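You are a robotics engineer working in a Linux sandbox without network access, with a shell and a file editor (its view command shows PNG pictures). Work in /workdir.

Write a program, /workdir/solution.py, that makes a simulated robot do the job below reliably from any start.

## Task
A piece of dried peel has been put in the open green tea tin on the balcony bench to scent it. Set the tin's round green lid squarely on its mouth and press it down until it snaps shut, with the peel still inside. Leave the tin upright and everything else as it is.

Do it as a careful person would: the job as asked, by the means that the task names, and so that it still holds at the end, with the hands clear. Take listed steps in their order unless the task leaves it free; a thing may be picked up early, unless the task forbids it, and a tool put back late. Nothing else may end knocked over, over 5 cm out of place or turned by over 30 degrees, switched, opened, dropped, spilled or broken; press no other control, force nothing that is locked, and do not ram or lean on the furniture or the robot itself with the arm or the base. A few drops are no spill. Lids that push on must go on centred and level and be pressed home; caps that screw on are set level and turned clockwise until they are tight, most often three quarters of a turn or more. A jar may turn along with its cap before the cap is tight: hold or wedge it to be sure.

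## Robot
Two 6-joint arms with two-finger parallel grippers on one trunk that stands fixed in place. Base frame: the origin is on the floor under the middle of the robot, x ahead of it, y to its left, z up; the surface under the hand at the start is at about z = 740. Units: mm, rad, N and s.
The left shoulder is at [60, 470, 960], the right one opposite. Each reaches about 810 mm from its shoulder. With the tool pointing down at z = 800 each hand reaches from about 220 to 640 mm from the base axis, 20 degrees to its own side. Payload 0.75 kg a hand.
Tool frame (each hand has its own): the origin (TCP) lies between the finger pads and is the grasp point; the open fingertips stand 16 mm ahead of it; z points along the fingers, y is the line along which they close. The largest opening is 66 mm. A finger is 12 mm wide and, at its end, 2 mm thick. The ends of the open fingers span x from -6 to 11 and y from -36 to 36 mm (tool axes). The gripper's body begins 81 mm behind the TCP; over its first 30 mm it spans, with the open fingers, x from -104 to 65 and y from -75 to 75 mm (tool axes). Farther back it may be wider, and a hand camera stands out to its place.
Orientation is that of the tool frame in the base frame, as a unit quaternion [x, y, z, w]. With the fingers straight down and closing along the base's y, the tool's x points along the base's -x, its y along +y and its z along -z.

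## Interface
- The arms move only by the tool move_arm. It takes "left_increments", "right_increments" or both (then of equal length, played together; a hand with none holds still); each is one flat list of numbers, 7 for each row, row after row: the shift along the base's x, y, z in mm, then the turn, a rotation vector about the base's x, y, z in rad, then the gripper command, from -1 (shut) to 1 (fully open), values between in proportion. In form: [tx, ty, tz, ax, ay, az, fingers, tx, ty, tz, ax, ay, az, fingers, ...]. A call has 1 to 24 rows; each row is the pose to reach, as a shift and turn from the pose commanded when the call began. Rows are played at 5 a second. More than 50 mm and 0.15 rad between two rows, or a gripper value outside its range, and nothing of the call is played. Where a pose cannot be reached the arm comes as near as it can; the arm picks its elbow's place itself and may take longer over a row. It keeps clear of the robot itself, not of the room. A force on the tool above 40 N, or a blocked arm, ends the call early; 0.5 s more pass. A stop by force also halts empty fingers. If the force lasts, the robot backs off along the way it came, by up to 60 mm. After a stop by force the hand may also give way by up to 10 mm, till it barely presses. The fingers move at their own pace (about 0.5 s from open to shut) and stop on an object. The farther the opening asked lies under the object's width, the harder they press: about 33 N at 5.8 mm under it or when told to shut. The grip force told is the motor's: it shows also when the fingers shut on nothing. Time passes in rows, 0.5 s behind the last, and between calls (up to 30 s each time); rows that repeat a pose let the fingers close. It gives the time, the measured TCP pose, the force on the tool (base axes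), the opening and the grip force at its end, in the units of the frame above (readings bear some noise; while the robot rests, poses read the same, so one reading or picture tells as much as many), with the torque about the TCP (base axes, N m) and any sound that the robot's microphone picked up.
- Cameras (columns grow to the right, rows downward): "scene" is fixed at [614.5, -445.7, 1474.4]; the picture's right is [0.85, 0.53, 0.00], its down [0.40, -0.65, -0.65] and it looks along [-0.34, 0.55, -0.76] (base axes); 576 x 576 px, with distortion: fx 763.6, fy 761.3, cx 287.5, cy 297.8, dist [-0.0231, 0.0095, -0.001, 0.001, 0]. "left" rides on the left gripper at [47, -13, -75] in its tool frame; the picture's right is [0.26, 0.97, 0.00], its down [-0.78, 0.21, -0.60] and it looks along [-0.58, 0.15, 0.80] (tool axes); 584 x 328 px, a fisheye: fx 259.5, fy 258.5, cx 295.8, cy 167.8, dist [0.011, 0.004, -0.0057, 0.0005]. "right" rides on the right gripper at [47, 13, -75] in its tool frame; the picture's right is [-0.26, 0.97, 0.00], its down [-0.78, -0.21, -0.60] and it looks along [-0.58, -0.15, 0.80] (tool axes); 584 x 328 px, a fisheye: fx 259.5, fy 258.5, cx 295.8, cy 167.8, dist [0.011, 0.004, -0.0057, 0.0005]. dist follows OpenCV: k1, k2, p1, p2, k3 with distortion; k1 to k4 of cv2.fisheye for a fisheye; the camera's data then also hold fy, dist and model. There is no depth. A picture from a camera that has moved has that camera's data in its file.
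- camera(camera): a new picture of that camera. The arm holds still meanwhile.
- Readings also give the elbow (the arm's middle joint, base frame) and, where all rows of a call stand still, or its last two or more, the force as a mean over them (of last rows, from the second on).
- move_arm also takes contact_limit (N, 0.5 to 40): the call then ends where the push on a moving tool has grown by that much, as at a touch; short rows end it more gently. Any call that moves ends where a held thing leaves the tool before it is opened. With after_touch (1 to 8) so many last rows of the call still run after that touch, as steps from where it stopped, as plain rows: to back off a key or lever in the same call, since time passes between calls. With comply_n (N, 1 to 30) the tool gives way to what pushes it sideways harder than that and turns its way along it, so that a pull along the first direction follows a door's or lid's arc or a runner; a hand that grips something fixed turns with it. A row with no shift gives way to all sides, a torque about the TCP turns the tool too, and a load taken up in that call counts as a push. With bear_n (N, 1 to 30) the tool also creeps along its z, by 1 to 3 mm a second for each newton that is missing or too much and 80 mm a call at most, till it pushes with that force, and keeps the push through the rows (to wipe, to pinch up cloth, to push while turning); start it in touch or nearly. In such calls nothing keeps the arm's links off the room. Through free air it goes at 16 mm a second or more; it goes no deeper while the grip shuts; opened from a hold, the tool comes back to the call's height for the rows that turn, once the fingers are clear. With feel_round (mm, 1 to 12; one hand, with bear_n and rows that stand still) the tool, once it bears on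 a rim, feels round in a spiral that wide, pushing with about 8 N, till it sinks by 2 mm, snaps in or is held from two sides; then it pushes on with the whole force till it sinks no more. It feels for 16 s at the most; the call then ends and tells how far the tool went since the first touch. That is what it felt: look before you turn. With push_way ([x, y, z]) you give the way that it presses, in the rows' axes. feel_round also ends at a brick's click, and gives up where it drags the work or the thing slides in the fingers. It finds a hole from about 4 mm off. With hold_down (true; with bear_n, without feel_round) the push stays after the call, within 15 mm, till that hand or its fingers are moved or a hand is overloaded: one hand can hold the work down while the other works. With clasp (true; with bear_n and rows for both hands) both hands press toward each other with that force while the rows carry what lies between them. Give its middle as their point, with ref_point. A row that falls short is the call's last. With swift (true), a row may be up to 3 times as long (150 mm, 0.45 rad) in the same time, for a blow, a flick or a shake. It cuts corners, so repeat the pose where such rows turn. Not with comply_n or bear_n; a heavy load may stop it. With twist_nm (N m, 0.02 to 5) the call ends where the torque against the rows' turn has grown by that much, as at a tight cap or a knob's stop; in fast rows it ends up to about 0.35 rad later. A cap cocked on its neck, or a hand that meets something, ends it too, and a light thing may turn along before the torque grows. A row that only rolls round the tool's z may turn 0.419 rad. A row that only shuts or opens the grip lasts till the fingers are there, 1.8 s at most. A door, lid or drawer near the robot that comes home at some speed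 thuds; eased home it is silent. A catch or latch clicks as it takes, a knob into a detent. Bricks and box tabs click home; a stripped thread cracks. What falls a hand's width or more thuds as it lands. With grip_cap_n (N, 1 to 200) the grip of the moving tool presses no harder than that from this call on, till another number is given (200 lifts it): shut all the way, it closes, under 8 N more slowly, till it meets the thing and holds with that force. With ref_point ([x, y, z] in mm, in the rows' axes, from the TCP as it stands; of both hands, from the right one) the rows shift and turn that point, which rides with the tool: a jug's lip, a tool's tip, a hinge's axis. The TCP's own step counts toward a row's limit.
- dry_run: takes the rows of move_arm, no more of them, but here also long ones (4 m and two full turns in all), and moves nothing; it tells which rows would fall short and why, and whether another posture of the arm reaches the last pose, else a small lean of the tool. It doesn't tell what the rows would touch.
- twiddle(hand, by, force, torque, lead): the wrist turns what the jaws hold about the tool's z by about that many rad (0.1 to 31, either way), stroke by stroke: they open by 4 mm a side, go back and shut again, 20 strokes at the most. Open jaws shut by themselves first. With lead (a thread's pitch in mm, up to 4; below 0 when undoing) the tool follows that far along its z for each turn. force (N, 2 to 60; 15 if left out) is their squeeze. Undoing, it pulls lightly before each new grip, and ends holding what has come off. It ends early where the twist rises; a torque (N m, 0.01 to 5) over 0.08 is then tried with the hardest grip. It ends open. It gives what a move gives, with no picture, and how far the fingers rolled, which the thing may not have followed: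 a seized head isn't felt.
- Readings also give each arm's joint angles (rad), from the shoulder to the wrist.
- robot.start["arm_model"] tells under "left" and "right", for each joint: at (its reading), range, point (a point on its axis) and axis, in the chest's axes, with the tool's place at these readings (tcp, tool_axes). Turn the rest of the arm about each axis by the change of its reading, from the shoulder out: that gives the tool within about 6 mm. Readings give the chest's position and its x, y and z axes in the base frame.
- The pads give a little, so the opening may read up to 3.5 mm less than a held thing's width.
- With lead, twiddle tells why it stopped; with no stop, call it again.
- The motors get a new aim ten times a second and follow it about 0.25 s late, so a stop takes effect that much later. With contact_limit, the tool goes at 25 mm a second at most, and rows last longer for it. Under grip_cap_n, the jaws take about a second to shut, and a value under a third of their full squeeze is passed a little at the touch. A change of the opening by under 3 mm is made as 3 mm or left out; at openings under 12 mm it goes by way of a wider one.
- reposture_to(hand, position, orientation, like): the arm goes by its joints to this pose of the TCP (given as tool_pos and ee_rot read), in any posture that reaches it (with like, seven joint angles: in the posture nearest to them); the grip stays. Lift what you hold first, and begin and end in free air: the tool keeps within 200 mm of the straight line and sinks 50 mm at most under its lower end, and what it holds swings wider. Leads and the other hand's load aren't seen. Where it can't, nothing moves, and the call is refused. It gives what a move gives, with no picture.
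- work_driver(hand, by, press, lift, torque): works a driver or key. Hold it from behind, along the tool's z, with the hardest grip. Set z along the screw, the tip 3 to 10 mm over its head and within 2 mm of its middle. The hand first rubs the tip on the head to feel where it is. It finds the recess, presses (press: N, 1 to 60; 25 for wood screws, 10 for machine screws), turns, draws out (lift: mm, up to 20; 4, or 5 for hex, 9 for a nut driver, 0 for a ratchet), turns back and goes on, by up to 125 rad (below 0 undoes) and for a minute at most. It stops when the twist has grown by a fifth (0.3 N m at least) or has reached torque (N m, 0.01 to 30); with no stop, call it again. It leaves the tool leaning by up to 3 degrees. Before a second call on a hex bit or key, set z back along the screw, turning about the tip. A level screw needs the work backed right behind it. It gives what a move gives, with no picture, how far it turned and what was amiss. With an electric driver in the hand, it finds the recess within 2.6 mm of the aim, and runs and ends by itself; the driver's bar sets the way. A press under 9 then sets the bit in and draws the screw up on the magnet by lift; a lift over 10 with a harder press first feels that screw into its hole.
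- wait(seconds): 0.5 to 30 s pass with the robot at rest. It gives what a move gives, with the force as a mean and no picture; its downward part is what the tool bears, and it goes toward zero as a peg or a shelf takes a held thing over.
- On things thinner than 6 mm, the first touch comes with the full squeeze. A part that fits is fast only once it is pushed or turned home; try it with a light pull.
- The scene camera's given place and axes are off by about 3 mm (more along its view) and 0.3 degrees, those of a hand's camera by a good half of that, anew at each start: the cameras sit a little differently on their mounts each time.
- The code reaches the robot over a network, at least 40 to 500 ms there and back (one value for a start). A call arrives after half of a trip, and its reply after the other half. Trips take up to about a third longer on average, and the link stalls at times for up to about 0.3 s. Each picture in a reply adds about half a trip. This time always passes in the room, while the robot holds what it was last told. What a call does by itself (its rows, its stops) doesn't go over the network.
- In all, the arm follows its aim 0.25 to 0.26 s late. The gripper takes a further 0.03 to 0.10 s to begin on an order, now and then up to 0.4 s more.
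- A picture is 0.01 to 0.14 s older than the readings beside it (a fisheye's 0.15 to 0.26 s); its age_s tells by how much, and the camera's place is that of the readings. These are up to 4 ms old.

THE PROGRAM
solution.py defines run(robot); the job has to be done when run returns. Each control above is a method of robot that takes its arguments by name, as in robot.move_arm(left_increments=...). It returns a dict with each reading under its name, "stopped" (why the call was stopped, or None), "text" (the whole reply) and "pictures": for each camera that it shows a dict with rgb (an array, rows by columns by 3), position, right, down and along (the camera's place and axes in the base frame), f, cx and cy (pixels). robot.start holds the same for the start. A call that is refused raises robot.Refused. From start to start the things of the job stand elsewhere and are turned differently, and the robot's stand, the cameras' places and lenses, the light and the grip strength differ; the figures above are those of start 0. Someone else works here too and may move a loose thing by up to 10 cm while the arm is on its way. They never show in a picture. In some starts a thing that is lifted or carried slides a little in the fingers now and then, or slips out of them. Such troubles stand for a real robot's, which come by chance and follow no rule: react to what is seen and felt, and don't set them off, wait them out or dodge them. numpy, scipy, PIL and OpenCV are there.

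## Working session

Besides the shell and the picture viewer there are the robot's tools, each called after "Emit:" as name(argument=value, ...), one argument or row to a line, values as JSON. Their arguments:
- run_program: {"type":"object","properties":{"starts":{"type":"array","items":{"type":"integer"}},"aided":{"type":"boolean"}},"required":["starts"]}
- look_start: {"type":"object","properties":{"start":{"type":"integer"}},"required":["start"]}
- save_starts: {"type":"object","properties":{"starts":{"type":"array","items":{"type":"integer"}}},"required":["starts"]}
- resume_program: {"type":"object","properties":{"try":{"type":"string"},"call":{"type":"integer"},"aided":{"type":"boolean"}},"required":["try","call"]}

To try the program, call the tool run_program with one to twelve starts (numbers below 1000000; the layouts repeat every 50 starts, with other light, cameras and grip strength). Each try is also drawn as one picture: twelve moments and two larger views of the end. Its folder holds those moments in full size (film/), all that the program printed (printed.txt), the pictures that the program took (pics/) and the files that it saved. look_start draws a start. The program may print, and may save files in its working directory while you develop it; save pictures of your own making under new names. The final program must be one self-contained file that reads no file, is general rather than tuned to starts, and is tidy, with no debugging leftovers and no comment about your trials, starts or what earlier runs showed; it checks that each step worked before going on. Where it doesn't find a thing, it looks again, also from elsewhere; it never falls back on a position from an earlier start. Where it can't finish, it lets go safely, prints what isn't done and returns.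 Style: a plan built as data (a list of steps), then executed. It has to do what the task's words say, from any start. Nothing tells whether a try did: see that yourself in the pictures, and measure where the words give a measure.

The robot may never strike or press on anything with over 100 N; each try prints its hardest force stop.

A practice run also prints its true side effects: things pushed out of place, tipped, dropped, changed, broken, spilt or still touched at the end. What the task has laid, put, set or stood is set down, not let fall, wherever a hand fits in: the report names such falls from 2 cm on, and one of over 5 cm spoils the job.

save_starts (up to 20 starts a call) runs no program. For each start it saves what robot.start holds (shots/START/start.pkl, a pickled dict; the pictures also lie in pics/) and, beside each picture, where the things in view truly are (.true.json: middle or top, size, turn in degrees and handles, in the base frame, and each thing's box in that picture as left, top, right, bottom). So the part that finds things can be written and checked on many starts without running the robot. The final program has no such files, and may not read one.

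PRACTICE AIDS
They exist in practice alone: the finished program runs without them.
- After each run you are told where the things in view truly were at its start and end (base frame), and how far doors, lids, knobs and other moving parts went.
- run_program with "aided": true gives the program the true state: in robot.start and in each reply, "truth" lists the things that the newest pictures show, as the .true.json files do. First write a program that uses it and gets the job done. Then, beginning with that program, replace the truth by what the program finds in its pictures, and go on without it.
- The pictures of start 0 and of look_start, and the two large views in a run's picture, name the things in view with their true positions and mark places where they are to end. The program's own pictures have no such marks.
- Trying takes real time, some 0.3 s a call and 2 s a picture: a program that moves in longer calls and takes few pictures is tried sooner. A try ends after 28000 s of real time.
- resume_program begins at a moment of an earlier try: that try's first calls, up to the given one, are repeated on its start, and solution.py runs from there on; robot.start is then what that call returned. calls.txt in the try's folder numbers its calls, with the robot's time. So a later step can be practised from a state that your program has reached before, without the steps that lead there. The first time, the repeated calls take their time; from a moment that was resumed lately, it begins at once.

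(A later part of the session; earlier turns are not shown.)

Emit:
run_program(
  starts=[37,38,39,1003,2017,3025,4029,5035,6008,7013,8002,9046],
  aided=true,
)

```text
start 37: the program ran to its end; ended at 128 s after 87 calls; force stops 0; side effects: none; picture: runs/023_start37/film.png
truly, at the start (base frame, mm): green tea tin middle [480.0, -44.0, 803.0], turned 90.0 degrees; clothes peg middle [300.0, -324.0, 745.0], turned 120.0 degrees; lid middle [460.0, 80.0, 777.0], turned 90.0 degrees; laundry soap middle [460.0, 80.0, 756.0], turned 90.0 degrees; clothes peg middle [529.0, -298.0, 749.0], turned 89.0 degrees; clothes peg middle [554.0, -284.0, 749.0], turned 89.0 degrees; clothes peg middle [579.0, -289.0, 749.0], turned 90.0 degrees; iron heat dial middle [380.0, 395.0, 819.0], turned to 0.0 degrees (shut 0.0, open 270.0); clothes peg middle [554.0, -355.0, 749.0], turned 91.0 degrees; clothes peg middle [605.0, -291.0, 749.0], turned 91.0 degrees; clothes peg middle [579.0, -357.0, 749.0], turned 92.0 degrees; clothes peg middle [630.0, -285.0, 749.0], turned 90.0 degrees; iron middle [380.0, 380.0, 816.0], turned 90.0 degrees; peg basket middle [600.0, -354.0, 765.0], turned 90.0 degrees
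truly, at the end (base frame, mm): green tea tin middle [480.0, -44.0, 803.0], turned 89.0 degrees; lid middle [480.0, -44.0, 866.0], turned 73.0 degrees; laundry soap middle [459.0, 80.0, 756.0], turned 90.0 degrees; clothes peg middle [300.0, -324.0, 745.0], turned 120.0 degrees; clothes peg middle [529.0, -298.0, 749.0], turned 89.0 degrees; clothes peg middle [554.0, -284.0, 749.0], turned 89.0 degrees; iron middle [380.0, 380.0, 816.0], turned 90.0 degrees; clothes peg middle [579.0, -289.0, 749.0], turned 90.0 degrees; clothes peg middle [605.0, -291.0, 749.0], turned 91.0 degrees; clothes peg middle [554.0, -355.0, 749.0], turned 91.0 degrees; clothes peg middle [630.0, -285.0, 749.0], turned 90.0 degrees; clothes peg middle [579.0, -357.0, 749.0], turned 92.0 degrees; spring onion pot middle [680.0, 220.0, 919.0], turned 90.0 degrees; peg basket middle [600.0, -354.0, 765.0], turned 90.0 degrees; clothes peg middle [605.0, -363.0, 749.0], turned 88.0 degrees; clothes peg middle [631.0, -357.0, 749.0], turned 92.0 degrees
truly, parts that move: iron heat dial turns from 0 (shut) to 270 (open) degrees: 0 at the start, 0 to 0 on the way, 0 at the end
The lid is snapped shut on the tin.
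END t=128 lid [480, -44, 866]/0 tin [480, -44, 803]/0 cpu 17 nudges 2 surveys 1

start 38: the program ran to its end; ended at 215 s after 145 calls; force stops 0; side effects: none; picture: runs/023_start38/film.png
truly, at the start (base frame, mm): green tea tin middle [480.0, -77.0, 803.0], turned 90.0 degrees; lid middle [460.0, 30.0, 777.0], turned 90.0 degrees; laundry soap middle [460.0, 30.0, 756.0], turned 90.0 degrees; iron heat dial middle [380.0, 345.0, 819.0], turned to 0.0 degrees (shut 0.0, open 270.0); dried peel middle [480.0, -77.0, 749.0], turned 90.0 degrees; iron middle [380.0, 330.0, 816.0], turned 90.0 degrees; clothes peg middle [300.0, -357.0, 745.0], turned 120.0 degrees; spring onion pot middle [680.0, 170.0, 919.0], turned 90.0 degrees; clothes peg middle [554.0, -317.0, 749.0], turned 89.0 degrees; clothes peg middle [579.0, -322.0, 749.0], turned 90.0 degrees; iron cord middle [609.0, 341.0, 772.0]; clothes peg middle [605.0, -324.0, 749.0], turned 91.0 degrees
truly, at the end (base frame, mm): green tea tin middle [478.0, -78.0, 803.0], turned 89.0 degrees; lid middle [478.0, -78.0, 866.0], turned 88.0 degrees; laundry soap middle [458.0, 30.0, 756.0], turned 91.0 degrees; iron heat dial middle [380.0, 345.0, 819.0], turned to 0.0 degrees (shut 0.0, open 270.0); iron middle [380.0, 330.0, 816.0], turned 90.0 degrees; clothes peg middle [300.0, -357.0, 745.0], turned 120.0 degrees; clothes peg middle [554.0, -317.0, 749.0], turned 89.0 degrees; clothes peg middle [579.0, -322.0, 749.0], turned 90.0 degrees; clothes peg middle [605.0, -324.0, 749.0], turned 91.0 degrees; clothes peg middle [554.0, -388.0, 749.0], turned 91.0 degrees; spring onion pot middle [680.0, 170.0, 919.0], turned 90.0 degrees; clothes peg middle [630.0, -318.0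, 749.0], turned 90.0 degrees; clothes peg middle [579.0, -390.0, 749.0], turned 92.0 degrees; peg basket middle [600.0, -387.0, 765.0], turned 90.0 degrees; clothes peg middle [605.0, -396.0, 749.0], turned 88.0 degrees; iron cord middle [609.0, 341.0, 772.0]
truly, parts that move: iron heat dial turns from 0 (shut) to 270 (open) degrees: 0 at the start, 0 to 0 on the way, 0 at the end
The lid is snapped shut on the tin.
END t=215 lid [478, -78, 866]/0 tin [478, -78, 803]/0 cpu 18 nudges 4 surveys 1

start 39: the program ran to its end; ended at 177 s after 121 calls; force stops 0; side effects: none; picture: runs/023_start39/film.png
truly, at the start (base frame, mm): green tea tin middle [480.0, -113.0, 803.0], turned 90.0 degrees; lid middle [460.0, 80.0, 777.0], turned 90.0 degrees; laundry soap middle [460.0, 80.0, 756.0], turned 90.0 degrees; dried peel middle [480.0, -113.0, 749.0], turned 90.0 degrees; iron heat dial middle [380.0, 395.0, 819.0], turned to 0.0 degrees (shut 0.0, open 270.0); iron middle [380.0, 380.0, 816.0], turned 90.0 degrees; spring onion pot middle [680.0, 220.0, 919.0], turned 90.0 degrees; clothes peg middle [300.0, -393.0, 745.0], turned 120.0 degrees
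truly, at the end (base frame, mm): green tea tin middle [480.0, -113.0, 803.0], turned 90.0 degrees; lid middle [480.0, -113.0, 866.0], turned 43.0 degrees; laundry soap middle [458.0, 79.0, 756.0], turned 91.0 degrees; clothes peg middle [300.0, -393.0, 745.0], turned 120.0 degrees; clothes peg middle [554.0, -353.0, 749.0], turned 89.0 degrees; clothes peg middle [579.0, -358.0, 749.0], turned 90.0 degrees; clothes peg middle [605.0, -360.0, 749.0], turned 91.0 degrees; clothes peg middle [554.0, -424.0, 749.0], turned 91.0 degrees; iron heat dial middle [380.0, 395.0, 819.0], turned to 0.0 degrees (shut 0.0, open 270.0); clothes peg middle [630.0, -354.0, 749.0], turned 90.0 degrees; mill water cup middle [410.0, -520.0, 783.0], turned 90.0 degrees; clothes peg middle [579.0, -426.0, 749.0], turned 92.0 degrees; peg basket middle [600.0, -423.0, 765.0], turned 90.0 degrees; iron middle [380.0, 380.0, 816.0], turned 90.0 degrees; clothes peg middle [605.0, -432.0, 749.0], turned 88.0 degrees; spring onion pot middle [680.0, 220.0, 919.0], turned 90.0 degrees
truly, parts that move: iron heat dial turns from 0 (shut) to 270 (open) degrees: 0 at the start, 0 to 0 on the way, 0 at the end
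The lid is snapped shut on the tin.
END t=177 lid [480, -113, 866]/0 tin [480, -113, 803]/0 cpu 18 nudges 4 surveys 1

start 1003: the program ran to its end; ended at 168 s after 107 calls; force stops 0; side effects: none; picture: runs/023_start1003/film.png
truly, at the start (base frame, mm): green tea tin middle [530.0, -208.0, 803.0], turned 90.0 degrees; lid middle [510.0, 30.0, 777.0], turned 90.0 degrees; laundry soap middle [510.0, 30.0, 756.0], turned 90.0 degrees; iron heat dial middle [430.0, 345.0, 819.0], turned to 0.0 degrees (shut 0.0, open 270.0); iron middle [430.0, 330.0, 816.0], turned 90.0 degrees; clothes peg middle [350.0, -488.0, 745.0], turned 120.0 degrees; spring onion pot middle [730.0, 170.0, 919.0], turned 90.0 degrees
truly, at the end (base frame, mm): green tea tin middle [531.0, -207.0, 803.0], turned 88.0 degrees; lid middle [531.0, -207.0, 866.0], turned 69.0 degrees; laundry soap middle [509.0, 30.0, 756.0], turned 91.0 degrees; clothes peg middle [350.0, -488.0, 745.0], turned 120.0 degrees; clothes peg middle [604.0, -448.0, 749.0], turned 89.0 degrees; mill water cup middle [460.0, -570.0, 783.0], turned 90.0 degrees; clothes peg middle [629.0, -453.0, 749.0], turned 90.0 degrees; clothes peg middle [655.0, -455.0, 749.0], turned 91.0 degrees; soaked bean cup middle [350.0, -590.0, 783.0], turned 90.0 degrees; clothes peg middle [604.0, -519.0, 749.0], turned 91.0 degrees; clothes peg middle [680.0, -449.0, 749.0], turned 90.0 degrees; clothes peg middle [630.0, -520.0, 749.0], turned 92.0 degrees; peg basket middle [650.0, -518.0, 765.0], turned 90.0 degrees; spring onion pot middle [730.0, 170.0, 919.0], turned 90.0 degrees; iron middle [430.0, 330.0, 816.0], turned 90.0 degrees; clothes peg middle [655.0, -527.0, 749.0], turned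 88.0 degrees
truly, parts that move: iron heat dial turns from 0 (shut) to 270 (open) degrees: 0 at the start, 0 to 0 on the way, 0 at the end
The lid is snapped shut on the tin.
END t=168 lid [531, -207, 866]/0 tin [531, -207, 803]/0 cpu 15 nudges 3 surveys 1

start 2017: the program ran to its end; ended at 114 s after 75 calls; force stops 0; side effects: none; picture: runs/023_start2017/film.png
truly, at the start (base frame, mm): green tea tin middle [432.0, -120.0, 803.0], turned 90.0 degrees; lid middle [460.0, 30.0, 777.0], turned 90.0 degrees; laundry soap middle [460.0, 30.0, 756.0], turned 90.0 degrees; iron heat dial middle [380.0, 345.0, 819.0], turned to 0.0 degrees (shut 0.0, open 270.0); iron middle [380.0, 330.0, 816.0], turned 90.0 degrees; clothes peg middle [252.0, -400.0, 745.0], turned 120.0 degrees; spring onion pot middle [680.0, 170.0, 919.0], turned 90.0 degrees; clothes peg middle [481.0, -374.0, 749.0], turned 89.0 degrees; clothes peg middle [506.0, -360.0, 749.0], turned 89.0 degrees; clothes peg middle [531.0, -365.0, 749.0], turned 90.0 degrees; clothes peg middle [557.0, -367.0, 749.0], turned 91.0 degrees; clothes peg middle [480.0, -442.0, 749.0], turned 90.0 degrees; iron cord middle [609.0, 341.0, 772.0]; clothes peg middle [582.0, -361.0, 749.0], turned 90.0 degrees
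truly, at the end (base frame, mm): green tea tin middle [432.0, -121.0, 803.0], turned 89.0 degrees; lid middle [432.0, -121.0, 866.0], turned 91.0 degrees; laundry soap middle [460.0, 30.0, 756.0], turned 90.0 degrees; clothes peg middle [252.0, -400.0, 745.0], turned 120.0 degrees; clothes peg middle [506.0, -360.0, 749.0], turned 89.0 degrees; iron middle [380.0, 330.0, 816.0], turned 90.0 degrees; clothes peg middle [531.0, -365.0, 749.0], turned 90.0 degrees; clothes peg middle [557.0, -367.0, 749.0], turned 91.0 degrees; clothes peg middle [506.0, -431.0, 749.0], turned 91.0 degrees; clothes peg middle [582.0, -361.0, 749.0], turned 90.0 degrees; clothes peg middle [531.0, -433.0, 749.0], turned 92.0 degrees; peg basket middle [552.0, -430.0, 765.0], turned 90.0 degrees; clothes peg middle [557.0, -439.0, 749.0], turned 88.0 degrees; clothes peg middle [583.0, -433.0, 749.0], turned 92.0 degrees; spring onion pot middle [680.0, 170.0, 919.0], turned 90.0 degrees; clothes peg middle [506.0, -502.0, 749.0], turned 89.0 degrees
truly, parts that move: iron heat dial turns from 0 (shut) to 270 (open) degrees: 0 at the start, 0 to 0 on the way, 0 at the end
The lid is snapped shut on the tin.
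END t=114 lid [432, -121, 866]/0 tin [432, -121, 803]/0 cpu 15 nudges 1 surveys 1

start 3025: the program ran to its end; ended at 105 s after 72 calls; force stops 0; side effects: none; picture: runs/023_start3025/film.png
truly, at the start (base frame, mm): green tea tin middle [480.0, -36.0, 803.0], turned 90.0 degrees; lid middle [460.0, 80.0, 777.0], turned 90.0 degrees; clothes peg middle [300.0, -316.0, 745.0], turned 120.0 degrees; laundry soap middle [460.0, 80.0, 756.0], turned 90.0 degrees; clothes peg middle [554.0, -276.0, 749.0], turned 89.0 degrees; iron heat dial middle [380.0, 395.0, 819.0], turned to 0.0 degrees (shut 0.0, open 270.0); clothes peg middle [579.0, -281.0, 749.0], turned 90.0 degrees; clothes peg middle [554.0, -347.0, 749.0], turned 91.0 degrees; clothes peg middle [605.0, -283.0, 749.0], turned 91.0 degrees; iron middle [380.0, 380.0, 816.0], turned 90.0 degrees; clothes peg middle [579.0, -349.0, 749.0], turned 92.0 degrees; clothes peg middle [630.0, -277.0, 749.0], turned 90.0 degrees
truly, at the end (base frame, mm): green tea tin middle [479.0, -36.0, 803.0], turned 90.0 degrees; lid middle [479.0, -36.0, 866.0], turned 76.0 degrees; laundry soap middle [459.0, 80.0, 756.0], turned 90.0 degrees; iron heat dial middle [380.0, 395.0, 819.0], turned to 0.0 degrees (shut 0.0, open 270.0); clothes peg middle [529.0, -290.0, 749.0], turned 89.0 degrees; clothes peg middle [300.0, -316.0, 745.0], turned 120.0 degrees; clothes peg middle [554.0, -276.0, 749.0], turned 89.0 degrees; iron middle [380.0, 380.0, 816.0], turned 90.0 degrees; clothes peg middle [579.0, -281.0, 749.0], turned 90.0 degrees; clothes peg middle [605.0, -283.0, 749.0], turned 91.0 degrees; clothes peg middle [528.0, -358.0, 749.0], turned 90.0 degrees; clothes peg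 middle [554.0, -347.0, 749.0], turned 91.0 degrees; clothes peg middle [630.0, -277.0, 749.0], turned 90.0 degrees; clothes peg middle [579.0, -349.0, 749.0], turned 92.0 degrees; peg basket middle [600.0, -346.0, 765.0], turned 90.0 degrees; spring onion pot middle [680.0, 220.0, 919.0], turned 90.0 degrees
truly, parts that move: iron heat dial turns from 0 (shut) to 270 (open) degrees: 0 at the start, 0 to 0 on the way, 0 at the end
The lid is snapped shut on the tin.
END t=105 lid [479, -36, 866]/0 tin [479, -36, 803]/0 cpu 15 nudges 1 surveys 1

start 4029: the program ran to its end; ended at 227 s after 123 calls; force stops 0; side effects: none; picture: runs/023_start4029/film.png
truly, at the start (base frame, mm): green tea tin middle [530.0, -127.0, 803.0], turned 90.0 degrees; lid middle [510.0, 130.0, 777.0], turned 90.0 degrees; laundry soap middle [510.0, 130.0, 756.0], turned 90.0 degrees; dried peel middle [530.0, -127.0, 749.0], turned 90.0 degrees; clothes peg middle [350.0, -407.0, 745.0], turned 120.0 degrees; iron heat dial middle [430.0, 445.0, 819.0], turned to 0.0 degrees (shut 0.0, open 270.0); soaked bean cup middle [350.0, -490.0, 783.0], turned 90.0 degrees; iron middle [430.0, 430.0, 816.0], turned 90.0 degrees; mill water cup middle [460.0, -470.0, 783.0], turned 90.0 degrees
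truly, at the end (base frame, mm): green tea tin middle [531.0, -125.0, 803.0], turned 90.0 degrees; lid middle [531.0, -125.0, 866.0], turned 30.0 degrees; laundry soap middle [509.0, 130.0, 756.0], turned 90.0 degrees; clothes peg middle [350.0, -407.0, 745.0], turned 120.0 degrees; clothes peg middle [579.0, -381.0, 749.0], turned 89.0 degrees; clothes peg middle [604.0, -367.0, 749.0], turned 89.0 degrees; mill water cup middle [460.0, -470.0, 783.0], turned 90.0 degrees; clothes peg middle [629.0, -372.0, 749.0], turned 90.0 degrees; soaked bean cup middle [350.0, -490.0, 783.0], turned 90.0 degrees; clothes peg middle [655.0, -374.0, 749.0], turned 91.0 degrees; clothes peg middle [578.0, -449.0, 749.0], turned 90.0 degrees; clothes peg middle [604.0, -438.0, 749.0], turned 91.0 degrees; clothes peg middle [680.0, -368.0, 749.0], turned 90.0 degrees; clothes peg middle [629.0, -440.0, 749.0], turned 92.0 degrees; peg basket middle [650.0, -437.0, 765.0], turned 90.0 degrees; clothes peg middle [655.0, -446.0, 749.0], turned 88.0 degrees
truly, parts that move: iron heat dial turns from 0 (shut) to 270 (open) degrees: 0 at the start, 0 to 0 on the way, 0 at the end
The lid is snapped shut on the tin.
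END t=226 lid [531, -125, 866]/0 tin [531, -125, 803]/0 cpu 18 nudges 4 surveys 1

start 5035: the program ran to its end; ended at 128 s after 88 calls; force stops 0; side effects: none; picture: runs/023_start5035/film.png
truly, at the start (base frame, mm): green tea tin middle [488.0, -20.0, 803.0], turned 90.0 degrees; clothes peg middle [308.0, -300.0, 745.0], turned 120.0 degrees; lid middle [510.0, 130.0, 777.0], turned 90.0 degrees; laundry soap middle [510.0, 130.0, 756.0], turned 90.0 degrees; clothes peg middle [562.0, -260.0, 749.0], turned 89.0 degrees; iron heat dial middle [430.0, 445.0, 819.0], turned to 0.0 degrees (shut 0.0, open 270.0); clothes peg middle [587.0, -265.0, 749.0], turned 90.0 degrees; clothes peg middle [562.0, -331.0, 749.0], turned 91.0 degrees; clothes peg middle [613.0, -267.0, 749.0], turned 91.0 degrees; iron middle [430.0, 430.0, 816.0], turned 90.0 degrees; clothes peg middle [587.0, -333.0, 749.0], turned 92.0 degrees; clothes peg middle [638.0, -261.0, 749.0], turned 90.0 degrees; peg basket middle [608.0, -330.0, 765.0], turned 90.0 degrees; soaked bean cup middle [350.0, -490.0, 783.0], turned 90.0 degrees; mill water cup middle [460.0, -470.0, 783.0], turned 90.0 degrees; clothes peg middle [613.0, -339.0, 749.0], turned 88.0 degrees
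truly, at the end (base frame, mm): green tea tin middle [489.0, -21.0, 803.0], turned 92.0 degrees; lid middle [489.0, -21.0, 866.0], turned 71.0 degrees; laundry soap middle [509.0, 130.0, 756.0], turned 91.0 degrees; clothes peg middle [308.0, -300.0, 745.0], turned 120.0 degrees; clothes peg middle [562.0, -260.0, 749.0], turned 89.0 degrees; clothes peg middle [587.0, -265.0, 749.0], turned 90.0 degrees; iron heat dial middle [430.0, 445.0, 819.0], turned to 0.0 degrees (shut 0.0, open 270.0); clothes peg middle [613.0, -267.0, 749.0], turned 91.0 degrees; clothes peg middle [562.0, -331.0, 749.0], turned 91.0 degrees; clothes peg middle [638.0, -261.0, 749.0], turned 90.0 degrees; iron middle [430.0, 430.0, 816.0], turned 90.0 degrees; clothes peg middle [587.0, -333.0, 749.0], turned 92.0 degrees; peg basket middle [608.0, -330.0, 765.0], turned 90.0 degrees; clothes peg middle [613.0, -339.0, 749.0], turned 88.0 degrees; clothes peg middle [639.0, -333.0, 749.0], turned 92.0 degrees; clothes peg middle [562.0, -402.0, 749.0], turned 89.0 degrees
truly, parts that move: iron heat dial turns from 0 (shut) to 270 (open) degrees: 0 at the start, 0 to 0 on the way, 0 at the end
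The lid is snapped shut on the tin.
END t=128 lid [489, -21, 866]/0 tin [489, -21, 803]/0 cpu 16 nudges 2 surveys 1

start 6008: the program ran to its end; ended at 137 s after 85 calls; force stops 0; side effects: none; picture: runs/023_start6008/film.png
truly, at the start (base frame, mm): green tea tin middle [480.0, -170.0, 803.0], turned 90.0 degrees; lid middle [460.0, 30.0, 777.0], turned 90.0 degrees; laundry soap middle [460.0, 30.0, 756.0], turned 90.0 degrees; iron heat dial middle [380.0, 345.0, 819.0], turned to 0.0 degrees (shut 0.0, open 270.0); iron middle [380.0, 330.0, 816.0], turned 90.0 degrees; clothes peg middle [300.0, -450.0, 745.0], turned 120.0 degrees; clothes peg middle [554.0, -410.0, 749.0], turned 89.0 degrees; clothes peg middle [579.0, -415.0, 749.0], turned 90.0 degrees
truly, at the end (base frame, mm): green tea tin middle [480.0, -170.0, 803.0], turned 90.0 degrees; lid middle [480.0, -170.0, 866.0], turned 77.0 degrees; laundry soap middle [458.0, 30.0, 756.0], turned 91.0 degrees; iron heat dial middle [380.0, 345.0, 819.0], turned to 0.0 degrees (shut 0.0, open 270.0); clothes peg middle [300.0, -450.0, 745.0], turned 120.0 degrees; clothes peg middle [554.0, -410.0, 749.0], turned 89.0 degrees; iron middle [380.0, 330.0, 816.0], turned 90.0 degrees; clothes peg middle [579.0, -415.0, 749.0], turned 90.0 degrees; clothes peg middle [605.0, -417.0, 749.0], turned 91.0 degrees; spring onion pot middle [680.0, 170.0, 919.0], turned 90.0 degrees; clothes peg middle [554.0, -481.0, 749.0], turned 91.0 degrees; clothes peg middle [630.0, -411.0, 749.0], turned 90.0 degrees; clothes peg middle [580.0, -482.0, 749.0], turned 92.0 degrees; peg basket middle [600.0, -480.0, 765.0], turned 90.0 degrees; soaked bean cup middle [300.0, -590.0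, 783.0], turned 90.0 degrees; clothes peg middle [605.0, -489.0, 749.0], turned 88.0 degrees
truly, parts that move: iron heat dial turns from 0 (shut) to 270 (open) degrees: 0 at the start, 0 to 0 on the way, 0 at the end
The lid is snapped shut on the tin.
END t=137 lid [480, -170, 866]/0 tin [480, -170, 803]/0 cpu 15 nudges 2 surveys 1

start 7013: the program ran to its end; ended at 129 s after 88 calls; force stops 0; side effects: none; picture: runs/023_start7013/film.png
truly, at the start (base frame, mm): green tea tin middle [480.0, -200.0, 803.0], turned 90.0 degrees; dried peel middle [480.0, -200.0, 749.0], turned 90.0 degrees; lid middle [460.0, 30.0, 777.0], turned 90.0 degrees; clothes peg middle [300.0, -480.0, 745.0], turned 120.0 degrees; laundry soap middle [460.0, 30.0, 756.0], turned 90.0 degrees; mill water cup middle [410.0, -570.0, 783.0], turned 90.0 degrees; clothes peg middle [554.0, -440.0, 749.0], turned 89.0 degrees; soaked bean cup middle [300.0, -590.0, 783.0], turned 90.0 degrees; clothes peg middle [579.0, -445.0, 749.0], turned 90.0 degrees; clothes peg middle [554.0, -511.0, 749.0], turned 91.0 degrees; clothes peg middle [605.0, -447.0, 749.0], turned 91.0 degrees; clothes peg middle [579.0, -513.0, 749.0], turned 92.0 degrees; iron heat dial middle [380.0, 345.0, 819.0], turned to 0.0 degrees (shut 0.0, open 270.0); clothes peg middle [630.0, -441.0, 749.0], turned 90.0 degrees; peg basket middle [600.0, -510.0, 765.0], turned 90.0 degrees; clothes peg middle [605.0, -519.0, 749.0], turned 88.0 degrees
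truly, at the end (base frame, mm): green tea tin middle [480.0, -200.0, 803.0], turned 90.0 degrees; lid middle [480.0, -200.0, 866.0], turned 66.0 degrees; laundry soap middle [461.0, 30.0, 756.0], turned 91.0 degrees; clothes peg middle [300.0, -480.0, 745.0], turned 120.0 degrees; clothes peg middle [554.0, -440.0, 749.0], turned 89.0 degrees; clothes peg middle [579.0, -445.0, 749.0], turned 90.0 degrees; mill water cup middle [410.0, -570.0, 783.0], turned 90.0 degrees; clothes peg middle [605.0, -447.0, 749.0], turned 91.0 degrees; clothes peg middle [554.0, -511.0, 749.0], turned 91.0 degrees; iron heat dial middle [380.0, 345.0, 819.0], turned to 0.0 degrees (shut 0.0, open 270.0); soaked bean cup middle [300.0, -590.0, 783.0], turned 90.0 degrees; clothes peg middle [630.0, -441.0, 749.0], turned 90.0 degrees; clothes peg middle [579.0, -513.0, 749.0], turned 92.0 degrees; peg basket middle [600.0, -510.0, 765.0], turned 90.0 degrees; spring onion pot middle [680.0, 170.0, 919.0], turned 90.0 degrees; iron middle [380.0, 330.0, 816.0], turned 90.0 degrees
truly, parts that move: iron heat dial turns from 0 (shut) to 270 (open) degrees: 0 at the start, 0 to 0 on the way, 0 at the end
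The lid is snapped shut on the tin.
END t=129 lid [480, -200, 866]/0 tin [480, -200, 803]/0 cpu 13 nudges 2 surveys 1

start 8002: the program ran to its end; ended at 136 s after 86 calls; force stops 0; side effects: none; picture: runs/023_start8002/film.png
truly, at the start (base frame, mm): green tea tin middle [480.0, -164.0, 803.0], turned 90.0 degrees; lid middle [460.0, 80.0, 777.0], turned 90.0 degrees; laundry soap middle [460.0, 80.0, 756.0], turned 90.0 degrees; clothes peg middle [300.0, -444.0, 745.0], turned 120.0 degrees; mill water cup middle [410.0, -520.0, 783.0], turned 90.0 degrees; iron heat dial middle [380.0, 395.0, 819.0], turned to 0.0 degrees (shut 0.0, open 270.0); clothes peg middle [554.0, -404.0, 749.0], turned 89.0 degrees; soaked bean cup middle [300.0, -540.0, 783.0], turned 90.0 degrees; clothes peg middle [579.0, -409.0, 749.0], turned 90.0 degrees; iron middle [380.0, 380.0, 816.0], turned 90.0 degrees; spring onion pot middle [680.0, 220.0, 919.0], turned 90.0 degrees; clothes peg middle [605.0, -411.0, 749.0], turned 91.0 degrees; clothes peg middle [554.0, -475.0, 749.0], turned 91.0 degrees; clothes peg middle [630.0, -405.0, 749.0], turned 90.0 degrees; clothes peg middle [580.0, -476.0, 749.0], turned 92.0 degrees; peg basket middle [600.0, -474.0, 765.0], turned 90.0 degrees
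truly, at the end (base frame, mm): green tea tin middle [479.0, -165.0, 803.0], turned 93.0 degrees; lid middle [479.0, -165.0, 866.0], turned 43.0 degrees; laundry soap middle [457.0, 80.0, 756.0], turned 88.0 degrees; clothes peg middle [300.0, -444.0, 745.0], turned 120.0 degrees; clothes peg middle [554.0, -404.0, 749.0], turned 89.0 degrees; mill water cup middle [410.0, -520.0, 783.0], turned 90.0 degrees; clothes peg middle [579.0, -409.0, 749.0], turned 90.0 degrees; clothes peg middle [605.0, -411.0, 749.0], turned 91.0 degrees; soaked bean cup middle [300.0, -540.0, 783.0], turned 90.0 degrees; clothes peg middle [554.0, -475.0, 749.0], turned 91.0 degrees; clothes peg middle [630.0, -405.0, 749.0], turned 90.0 degrees; clothes peg middle [580.0, -476.0, 749.0], turned 92.0 degrees; peg basket middle [600.0, -474.0, 765.0], turned 90.0 degrees; iron heat dial middle [380.0, 395.0, 819.0], turned to 0.0 degrees (shut 0.0, open 270.0); clothes peg middle [605.0, -483.0, 749.0], turned 88.0 degrees; spring onion pot middle [680.0, 220.0, 919.0], turned 90.0 degrees
truly, parts that move: iron heat dial turns from 0 (shut) to 270 (open) degrees: 0 at the start, 0 to 0 on the way, 0 at the end
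The lid is snapped shut on the tin.
END t=136 lid [479, -165, 866]/0 tin [479, -165, 803]/0 cpu 14 nudges 2 surveys 1

start 9046: the program ran to its end; ended at 163 s after 104 calls; force stops 0; side effects: none; picture: runs/023_start9046/film.png
truly, at the start (base frame, mm): green tea tin middle [530.0, -127.0, 803.0], turned 90.0 degrees; clothes peg middle [350.0, -407.0, 745.0], turned 120.0 degrees; lid middle [510.0, 80.0, 777.0], turned 90.0 degrees; dried peel middle [530.0, -127.0, 749.0], turned 90.0 degrees; laundry soap middle [510.0, 80.0, 756.0], turned 90.0 degrees; clothes peg middle [604.0, -367.0, 749.0], turned 89.0 degrees; mill water cup middle [460.0, -520.0, 783.0], turned 90.0 degrees; clothes peg middle [629.0, -372.0, 749.0], turned 90.0 degrees; soaked bean cup middle [350.0, -540.0, 783.0], turned 90.0 degrees; clothes peg middle [604.0, -438.0, 749.0], turned 91.0 degrees; clothes peg middle [655.0, -374.0, 749.0], turned 91.0 degrees; iron heat dial middle [430.0, 395.0, 819.0], turned to 0.0 degrees (shut 0.0, open 270.0); clothes peg middle [629.0, -440.0, 749.0], turned 92.0 degrees; clothes peg middle [680.0, -368.0, 749.0], turned 90.0 degrees; peg basket middle [650.0, -437.0, 765.0], turned 90.0 degrees; clothes peg middle [655.0, -446.0, 749.0], turned 88.0 degrees
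truly, at the end (base frame, mm): green tea tin middle [530.0, -127.0, 803.0], turned 89.0 degrees; lid middle [530.0, -127.0, 866.0], turned 68.0 degrees; laundry soap middle [509.0, 79.0, 756.0], turned 90.0 degrees; clothes peg middle [350.0, -407.0, 745.0], turned 120.0 degrees; clothes peg middle [579.0, -381.0, 749.0], turned 89.0 degrees; iron heat dial middle [430.0, 395.0, 819.0], turned to 0.0 degrees (shut 0.0, open 270.0); clothes peg middle [604.0, -367.0, 749.0], turned 89.0 degrees; clothes peg middle [629.0, -372.0, 749.0], turned 90.0 degrees; iron middle [430.0, 380.0, 816.0], turned 90.0 degrees; clothes peg middle [655.0, -374.0, 749.0], turned 91.0 degrees; clothes peg middle [604.0, -438.0, 749.0], turned 91.0 degrees; clothes peg middle [680.0, -368.0, 749.0], turned 90.0 degrees; clothes peg middle [629.0, -440.0, 749.0], turned 92.0 degrees; spring onion pot middle [730.0, 220.0, 919.0], turned 90.0 degrees; peg basket middle [650.0, -437.0, 765.0], turned 90.0 degrees; soaked bean cup middle [350.0, -540.0, 783.0], turned 90.0 degrees
truly, parts that move: iron heat dial turns from 0 (shut) to 270 (open) degrees: 0 at the start, 0 to 0 on the way, 0 at the end
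The lid is snapped shut on the tin.
END t=163 lid [530, -127, 866]/0 tin [530, -127, 803]/0 cpu 15 nudges 3 surveys 1
```

```bash
cd /workdir && cat mk.sh && ./mk.sh final && wc solution.py && python -m py_compile solution.py && sed -n 1,330p solution.py
```

```text
#!/bin/bash
cd /workdir; if [ "$1" = final ]; then cat src/[a-y]_*.py > solution.py; else cat src/[a-z]_*.py > solution.py; fi; python -m py_compile solution.py && wc -l solution.py
1089 solution.py
 1089  7024 54220 solution.py
"""Set the round lid on the open tea tin and press it home.

The lid is wider than the jaws, so it is pinched where it overhangs what it lies on. It is laid on the mouth
a little off centre, which lets the lower finger leave outside the tin, then nudged into its seat and pressed.
All close work is aimed from the working hand's own camera, since the arms' readings are off by centimetres.
Lengths are in mm, angles in rad and forces in N.
"""
from contextlib import suppress
from dataclasses import dataclass
from itertools import product

import cv2
import numpy as np
from scipy.spatial.transform import Rotation

UP = np.array([0.0, 0.0, 1.0])
DEG = np.pi / 180
BENCH_Z = 740.0
LID_RADIUS, LID_HEIGHT = 43.0, 9.6
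TIN_RADIUS, TIN_HEIGHT = 39.1, 127.0
TIN_BANDS = (10.5, 28.2, 115.6)         # below the rim: brown to cream, cream to label, label to cream
SOAP_SIZE = np.array([100.0, 55.0, 32.0])
TIP_Z = 16.5                            # the fingertips along the tool's z
WIDE_OPEN = 66.0


class Setback(Exception):
    """A step did not have the effect that it should have had."""


# ---------------------------------------------------------------------------------------------- geometry

def norm(v):
    return float(np.linalg.norm(v))


def unit(v):
    return v / np.maximum(np.linalg.norm(v, axis=-1, keepdims=True), 1e-9)


def flat(v):
    return v * [1.0, 1.0, 0.0]


def at_height(point, z):
    return np.array([point[0], point[1], z])


def heading(yaw):
    return np.array([np.cos(yaw), np.sin(yaw), 0.0])


def bearing(v):
    return float(np.arctan2(v[1], v[0]))


def turn(vector):
    return Rotation.from_rotvec(vector).as_matrix()


def turn_between(first, second):
    return Rotation.from_matrix(second @ first.T).as_rotvec()


def about_z(angle):
    c, s = np.cos(angle), np.sin(angle)
    return np.array([[c, -s, 0.0], [s, c, 0.0], [0.0, 0.0, 1.0]])


def about_y(angle):
    c, s = np.cos(angle), np.sin(angle)
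    return np.array([[c, 0.0, s], [0.0, 1.0, 0.0], [-s, 0.0, c]])


def attitude(yaw, pitch, roll=0.0):
    """Tool axes for fingers that point along yaw, pitch below the level."""
    return about_z(yaw) @ about_y(np.pi / 2 + pitch) @ about_z(roll)


def across(axis):
    u = unit(np.cross(axis, [0.0, 1.0, 0.0] if abs(axis[1]) < 0.9 else [1.0, 0.0, 0.0]))
    return u, np.cross(axis, u)


def ring(axis, count):
    u, v = across(axis)
    angles = np.linspace(0, 2 * np.pi, count, endpoint=False)[:, None]
    return np.cos(angles) * u + np.sin(angles) * v


@dataclass
class Round:
    """A round thing as one camera sees it: the lid by its middle, the tin by the middle of its mouth."""
    centre: np.ndarray
    axis: np.ndarray
    score: float = 0.0                  # the share of the outline in view that the picture bears out
    shown: float = 0.0                  # the share of the outline that is in view
    spread: np.ndarray = None           # covariance of centre and axis

    @property
    def merit(self):
        return self.score * np.sqrt(self.shown)

    @property
    def frame(self):
        """The least turn that takes the base's vertical to the axis."""
        lean = np.cross(UP, self.axis)
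        return turn(unit(lean) * np.arctan2(norm(lean), self.axis[2]))

    @property
    def lean(self):
        return float(np.arccos(np.clip(self.axis[2], -1, 1)))

    def place(self, offset):
        return self.centre + self.frame @ offset

    def local(self, point):
        return (point - self.centre) @ self.frame


# ------------------------------------------------------------------------------------------------ vision

GREEN, RED, BLUE, WARM, DARK = range(5)
FINGER_PROFILE = dict(z=[-66, -50, -40, 17], half_width=[22, 26, 21, 7], inner=[6, 5, 4, 0], outer=[27, 27, 17, 3])
FINGER_LINES = np.array([[[6.3, 33.2, 16.7], [-2.2, 33.2, 16.7]],      # an open finger's outline, tool axes
                         [[-3.9, 34.1, 14.2], [-10.5, 35.3, -11.8]],
                         [[8.9, 36.0, 14.2], [14.0, 41.0, -6.0]]])


class Picture:
    """A picture from a hand's camera, with the pose of that hand."""

    def __init__(self, data, arm):
        self.focal, self.principal = np.array([data["f"], data["fy"]]), np.array([data["cx"], data["cy"]])
        self.fisheye = [*data["dist"][3::-1], 1]
        self.tcp, self.tool, self.gap = arm.p, arm.R, arm.gap
        self.origin = np.array(data["position"], float) + arm.R @ arm.camera_shift
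        self.axes = np.column_stack([data["right"], data["down"], data["along"]])
        self.rgb = cv2.GaussianBlur(data["rgb"].astype(np.float32), (0, 0), 0.7)
        self.height, self.width = self.rgb.shape[:2]
        r, g, b = np.log(self.rgb + 10).transpose(2, 0, 1)
        self.features = np.dstack([100 * (g - r), 50 * r, 50 * b, 50 * (r - b), -20 * (r + g + b)])

    def project(self, points):
        x, y, z = np.moveaxis((points - self.origin) @ self.axes, -1, 0)
        radius = np.hypot(x, y) + 1e-9
        angle = np.arctan2(radius, z)
        scale = angle * np.polyval(self.fisheye, np.minimum(angle ** 2, 2)) / radius
        return np.stack([x * scale, y * scale], -1) * self.focal + self.principal

    def rays(self, pixels):
        x, y = np.moveaxis((pixels - self.principal) / self.focal, -1, 0)
        radius = np.hypot(x, y) + 1e-9
        angle = radius / np.polyval(self.fisheye, radius ** 2)
        return np.stack([x / radius * np.sin(angle), y / radius * np.sin(angle), np.cos(angle)], -1) @ self.axes.T

    def framed(self, points):
        u, v = np.moveaxis(self.project(points), -1, 0)
        in_circle = np.hypot(u - self.width / 2, v - self.height / 2) < self.width / 2 - 10
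        return in_circle & (v > 3) & (v < self.height - 4)

    def visible(self, points):
        """Which points are in the picture and not behind the hand's own fingers."""
        seen = self.framed(points)
        start, rays = (self.origin - self.tcp) @ self.tool, (points - self.origin) @ self.tool
        for z in np.linspace(-66, 17, 28):
            t = (z - start[2]) / np.maximum(rays[..., 2], 1e-3)
            x, y = np.abs(start[0] + t * rays[..., 0]), np.abs(start[1] + t * rays[..., 1]) - self.gap / 2
            half, inner, outer = (np.interp(z, FINGER_PROFILE["z"], FINGER_PROFILE[key])
                                  for key in ("half_width", "inner", "outer"))
            seen &= ~((t < 1.05) & (x < half + 1.5) & (y > inner - 0.3) & (y < outer + 1.5))
        return seen

    def behind_lid(self, points, lid):
        if lid is None:
            return np.zeros(len(points), bool)
        way = self.origin + np.linspace(0.3, 1.2, 100)[:, None, None] * (points - self.origin) - lid.centre
        z = way @ lid.axis
        return ((np.abs(z) < LID_HEIGHT / 2 + 1.5) & (np.sum(way ** 2, -1) - z ** 2 < (LID_RADIUS + 1.5) ** 2)).any(0)


def sample(image, pixels):
    """The image's values at a grid of pixels."""
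    pixels = pixels.astype(np.float32)
    planes = [cv2.remap(np.ascontiguousarray(image[..., k:k + 3]), pixels, None, cv2.INTER_LINEAR,
                        borderMode=cv2.BORDER_REPLICATE) for k in range(0, image.shape[2], 3)]
    return np.dstack(planes)


# An outline is a list of edges: (points, tangents, the side on which the feature is higher, feature).

def flanks(thing, radius, eye):
    """The directions from the axis in which the eye's rays graze the thing's wall."""
    way = eye - thing.centre
    way = way - thing.axis * (way @ thing.axis)
    if norm(way) < radius + 8:
        return []
    near, side = radius / norm(way), np.cross(thing.axis, unit(way))
    return [near * unit(way) + s * np.sqrt(1 - near ** 2) * side for s in (1, -1)]


def lid_outline(lid, picture):
    eye, spokes, edges = picture.origin - lid.centre, ring(lid.axis, 96), []
    wall_shows = spokes @ eye > LID_RADIUS
    for side in (lid.axis, -lid.axis):
        out = spokes[wall_shows != (eye @ side > LID_HEIGHT / 2)]
        points = lid.centre + side * LID_HEIGHT / 2 + (LID_RADIUS + 0.3 * side @ lid.axis) * out
        edges.append((points, np.cross(side, out), -out - side, GREEN))
    for out in flanks(lid, LID_RADIUS, picture.origin):
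        edges.append((lid.centre + LID_RADIUS * out + np.outer([-2.5, -1, 1, 2.5], lid.axis), lid.axis, -out, GREEN))
    return edges


def tin_outline(tin, picture):
    eye, spokes, axis = picture.origin - tin.centre, ring(tin.axis, 72), tin.axis
    out = spokes[np.sum(spokes * unit(eye + 60 * axis - TIN_RADIUS * spokes), 1) > 0.12]
    edges = [(tin.centre - depth * axis + TIN_RADIUS * out, np.cross(axis, out), higher * axis, feature)
             for depth, higher, feature in zip(TIN_BANDS, (-1, 1, -1), (BLUE, RED, RED))]
    if eye @ axis > 15:
        edges.append((tin.centre + axis + (TIN_RADIUS + 1.5) * spokes, np.cross(axis, spokes), spokes, WARM))
    depths = np.linspace(TIN_BANDS[1] + 4, TIN_BANDS[2] - 4, 20)
    for out in flanks(tin, TIN_RADIUS, picture.origin):
        edges.append((tin.centre + TIN_RADIUS * out - np.outer(depths, axis), axis, -out, GREEN))
    return edges


def finger_outline(hand, picture):
    edges = []
    for ends in (*FINGER_LINES, *FINGER_LINES * [1, -1, 1]):
        start, end = hand.centre + ends @ picture.tool.T
        inside = hand.centre + picture.tool @ [0, np.sign(ends[0, 1]) * 38, 4]
        points = np.linspace(start, end, 16)
        edges.append((points, unit(end - start), unit(inside - points), DARK))
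    return edges


def trace(picture, outline, thing, cover):
    """The outline's points that are in view, their pixels, normals and features, and their share of the whole."""
    edges = outline(thing, picture)
    points, tangents, sides = (np.vstack([np.broadcast_to(e[k], e[0].shape) for e in edges]) for k in range(3))
    features = np.concatenate([np.full(len(e[0]), e[3]) for e in edges])
    pixels = picture.project(points)
    normals = unit(picture.project(points + 0.1 * tangents) - pixels)[:, ::-1] * [-1, 1]
    normals *= np.sign(np.sum(normals * (picture.project(points + 0.1 * sides) - pixels), 1))[:, None]
    seen = picture.framed(points) if outline is finger_outline else picture.visible(points)
    seen &= ~picture.behind_lid(points, cover)
    return points[seen], pixels[seen], normals[seen], features[seen], seen.mean() if len(seen) else 0.0


def find_edges(picture, pixels, normals, features, reach):
    """How far along each normal the picture's edge lies, and how clear it is."""
    steps = np.arange(-reach - 2.5, reach + 2.6, 0.5)
    lines, rows = pixels[:, None] + steps[None, :, None] * normals[:, None], np.arange(len(pixels))
    profile = sample(picture.features, lines)[rows, :, features]
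    slope = (profile[:, 4:] - profile[:, :-4] + profile[:, 3:-1] - profile[:, 1:-3])[:, 3:-3] / 2
    peak = np.argmax(slope * np.exp(-0.3 * (steps[5:-5] / reach) ** 2), 1)
    colours = sample(picture.rgb, lines)[rows[:, None], peak[:, None] + np.arange(11)]
    change = colours[:, -1] - colours[:, 0]
    blend = np.einsum("nkc,nc->nk", colours - colours[:, :1], change) / (np.sum(change ** 2, 1)[:, None] + 1)
    halfway = 0.5 * (5.5 - np.clip(blend, 0, 1).sum(1))
    return steps[5:-5][peak] + np.clip(halfway, -1, 1), np.clip((slope[rows, peak] - 2) / 5, 0, 1)


def fit(picture, outline, guess, cover=None, free=(30.0, 5 * DEG), reaches=(8, 6, 4, 3, 2, 2)):
    """Lay a thing's outline on the picture's edges. free: how far its centre and axis may be from the guess."""
    thing = guess
    prior = np.diag(np.repeat(free, (3, 2)) ** -2.0)
    for reach in reaches:
        points, pixels, normals, features, shown = trace(picture, outline, thing, cover)
        if len(points) < 12:
            return Round(guess.centre, guess.axis)
        gaps, clarity = find_edges(picture, pixels, normals, features, reach)
        u, v = across(thing.axis)
        motions = (*np.eye(3), np.cross(u, points - thing.centre), np.cross(v, points - thing.centre))
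        effect = np.stack([np.sum(normals * (picture.project(points + m / 100) - pixels), 1) for m in motions], 1) * 100
        back = np.cross(thing.axis, guess.axis)
        pull, step = np.r_[guess.centre - thing.centre, back @ u, back @ v], np.zeros(5)
        for scale in (reach / 2, reach / 3, reach / 4 + 0.2, reach / 4 + 0.2):
            weights = clarity / (1 + ((gaps - effect @ step) / scale) ** 2) ** 2
            information = effect.T @ (effect * weights[:, None]) + prior
            step = np.linalg.solve(information, effect.T @ (weights * gaps) + prior @ pull)
        thing = Round(thing.centre + step[:3], turn(step[3] * u + step[4] * v) @ thing.axis)
    to_axis = np.block([[np.eye(3), np.zeros((3, 2))], [np.zeros((3, 3)), np.column_stack([-v, u])]])
    thing.score, thing.shown = float(np.mean(clarity * (np.abs(gaps - effect @ step) < 1.2))), shown
    thing.spread = to_axis @ np.linalg.inv(information) @ to_axis.T
    return thing


def slide(picture, outline, guess, cover, doubt):
    """A coarse match: the outline is slid over the picture at several sizes, by up to doubt mm."""
    _, pixels, normals, features, _ = trace(picture, outline, guess, cover)
    if len(pixels) < 12:
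        return guess
    distance = norm(guess.centre - picture.origin)
    stride = max(1.5, doubt / distance * picture.focal[0] / 10)
    soft, columns = cv2.GaussianBlur(picture.features, (0, 0), 0.65 * stride), np.arange(len(pixels))
    shifts = stride * np.mgrid[-10:11, -10:11].reshape(2, -1).T
    middle, matches = picture.project(guess.centre), []
    for zoom in 1 + np.linspace(-1, 1, 5) * min(doubt / distance, 0.2):
        moved = middle + (pixels - middle) * zoom + shifts[:, None]
        contrast = sample(soft, moved + stride * normals) - sample(soft, moved - stride * normals)
        scores = np.tanh(contrast[:, columns, features] / 20).mean(1)
        matches.append((scores.max(), zoom, shifts[scores.argmax()]))
    _, zoom, shift = max(matches, key=lambda match: match[0])
    return Round(picture.origin + picture.rays(middle + shift) * distance / zoom, guess.axis)


def track(picture, outline, guess, cover=None, doubt=30.0, free=(30.0, 5 * DEG)):
    """The best of the fits that start from the guess itself and from coarse matches around it."""
    starts = guess, slide(picture, outline, guess, cover, doubt / 3), slide(picture, outline, guess, cover, doubt)
    return max((fit(picture, outline, start, cover, free) for start in starts), key=lambda thing: thing.merit)


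def colour(picture, points, cover=None):
    """The mean and the scatter of each feature at those of the points that are in view."""
    points = points[picture.visible(points) & ~picture.behind_lid(points, cover)]
    if len(points) < 3:
        return np.full((2, 5), np.nan)
    values = sample(picture.features, picture.project(points)[None])[0]
    return values.mean(0), values.std(0)


def is_lid(picture, lid, strict=False):
    """A good fit with a green face; strict, for a search, also asks for the lid's own plain green."""
    if lid.score < (0.8 if strict else 0.65) or lid.shown < (0.6 if strict else 0.35):
        return False
    near_face = lid.axis * np.sign((picture.origin - lid.centre) @ lid.axis) * LID_HEIGHT / 2
    mean, scatter = colour(picture, lid.centre + near_face + np.vstack([r * ring(lid.axis, 12) for r in (8, 18, 28)]))
    if strict:
        return 8 < mean[GREEN] < 58 and scatter[GREEN] < 6.5 and mean[WARM] > -28
```

```bash
cd /workdir && python t_margin.py 023 2>&1 | tail -40
```

```text
-centre lid score 24 median -0.96 worst [(-0.86, '023_6008'), (-0.86, '023_1003'), (-0.87, '023_9046')]
-centre lid shown 24 median -1.0 worst [(-0.71, '023_39'), (-0.72, '023_3025'), (-0.73, '023_8002')]
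-centre tin score 24 median -0.96 worst [(-0.69, '023_9046'), (-0.87, '023_38'), (-0.88, '023_1003')]
-centre tin shown 24 median -0.57 worst [(-0.42, '023_8002'), (-0.44, '023_7013'), (-0.44, '023_4029')]
-gap 63 median -7.2 worst [(-6.5, '023_6008'), (-6.5, '023_6008'), (-6.5, '023_6008')]
-held score 63 median -0.91 worst [(-0.69, '023_5035'), (-0.71, '023_6008'), (-0.74, '023_2017')]
-hover lid score 88 median -0.97 worst [(-0.68, '023_4029'), (-0.8, '023_3025'), (-0.83, '023_6008')]
-hover lid shown 88 median -0.62 worst [(-0.52, '023_38'), (-0.52, '023_38'), (-0.53, '023_38')]
-hover tin score 4 median -0.98 worst [(-0.91, '023_38'), (-0.95, '023_38'), (-0.98, '023_38')]
-hover tin shown 4 median -0.6 worst [(-0.58, '023_38'), (-0.6, '023_38'), (-0.6, '023_38')]
-lay tin score 51 median -0.85 worst [(-0.72, '023_38'), (-0.73, '023_2017'), (-0.74, '023_5035')]
-lay tin shown 51 median -0.88 worst [(-0.58, '023_9046'), (-0.59, '023_38'), (-0.6, '023_4029')]
-let_go lid score 12 median -0.99 worst [(-0.91, '023_5035'), (-0.96, '023_38'), (-0.96, '023_37')]
-let_go lid shown 12 median -1.0 worst [(-0.86, '023_7013'), (-0.88, '023_3025'), (-0.94, '023_9046')]
-pinch lid score 60 median -1.0 worst [(-0.95, '023_8002'), (-0.96, '023_7013'), (-0.96, '023_6008')]
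-pinch lid shown 60 median -0.85 worst [(-0.67, '023_7013'), (-0.69, '023_9046'), (-0.69, '023_38')]
-seat lid score 84 median -1.0 worst [(-0.89, '023_9046'), (-0.92, '023_39'), (-0.93, '023_5035')]
-seat lid shown 84 median -1.0 worst [(-0.92, '023_9046'), (-1.0, '023_9046'), (-1.0, '023_9046')]
-seat tin score 84 median -0.96 worst [(-0.83, '023_38'), (-0.88, '023_38'), (-0.88, '023_38')]
-seat tin shown 84 median -0.58 worst [(-0.47, '023_4029'), (-0.48, '023_1003'), (-0.49, '023_9046')]
gap 63 median 7.2 worst [(8.4, '023_37'), (8.4, '023_37'), (8.4, '023_37')]
hover miss 0 42 median 7.07 worst [(12.0, '023_4029'), (11.51, '023_4029'), (11.16, '023_4029')]
hover miss 1 42 median 1.45 worst [(18.03, '023_38'), (11.66, '023_38'), (2.82, '023_3025')]
hover miss 2 8 median 8.77 worst [(43.72, '023_38'), (32.52, '023_38'), (32.07, '023_38')]
lay miss 1 12 median 4.34 worst [(9.25, '023_7013'), (7.07, '023_37'), (6.85, '023_2017')]
lay miss 2 27 median 1.77 worst [(6.38, '023_9046'), (4.12, '023_6008'), (2.82, '023_38')]
pinch miss 1 12 median 3.68 worst [(7.78, '023_9046'), (6.96, '023_7013'), (6.41, '023_37')]
pinch miss 2 36 median 1.08 worst [(3.84, '023_2017'), (3.52, '023_37'), (3.41, '023_9046')]
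settle over 5 median 0.6 worst [(1.9, '023_1003'), (1.1, '023_5035'), (0.6, '023_4029')]
tin lean 163 median 2.93 worst [(6.91, '023_9046'), (5.95, '023_37'), (5.76, '023_38')]
```

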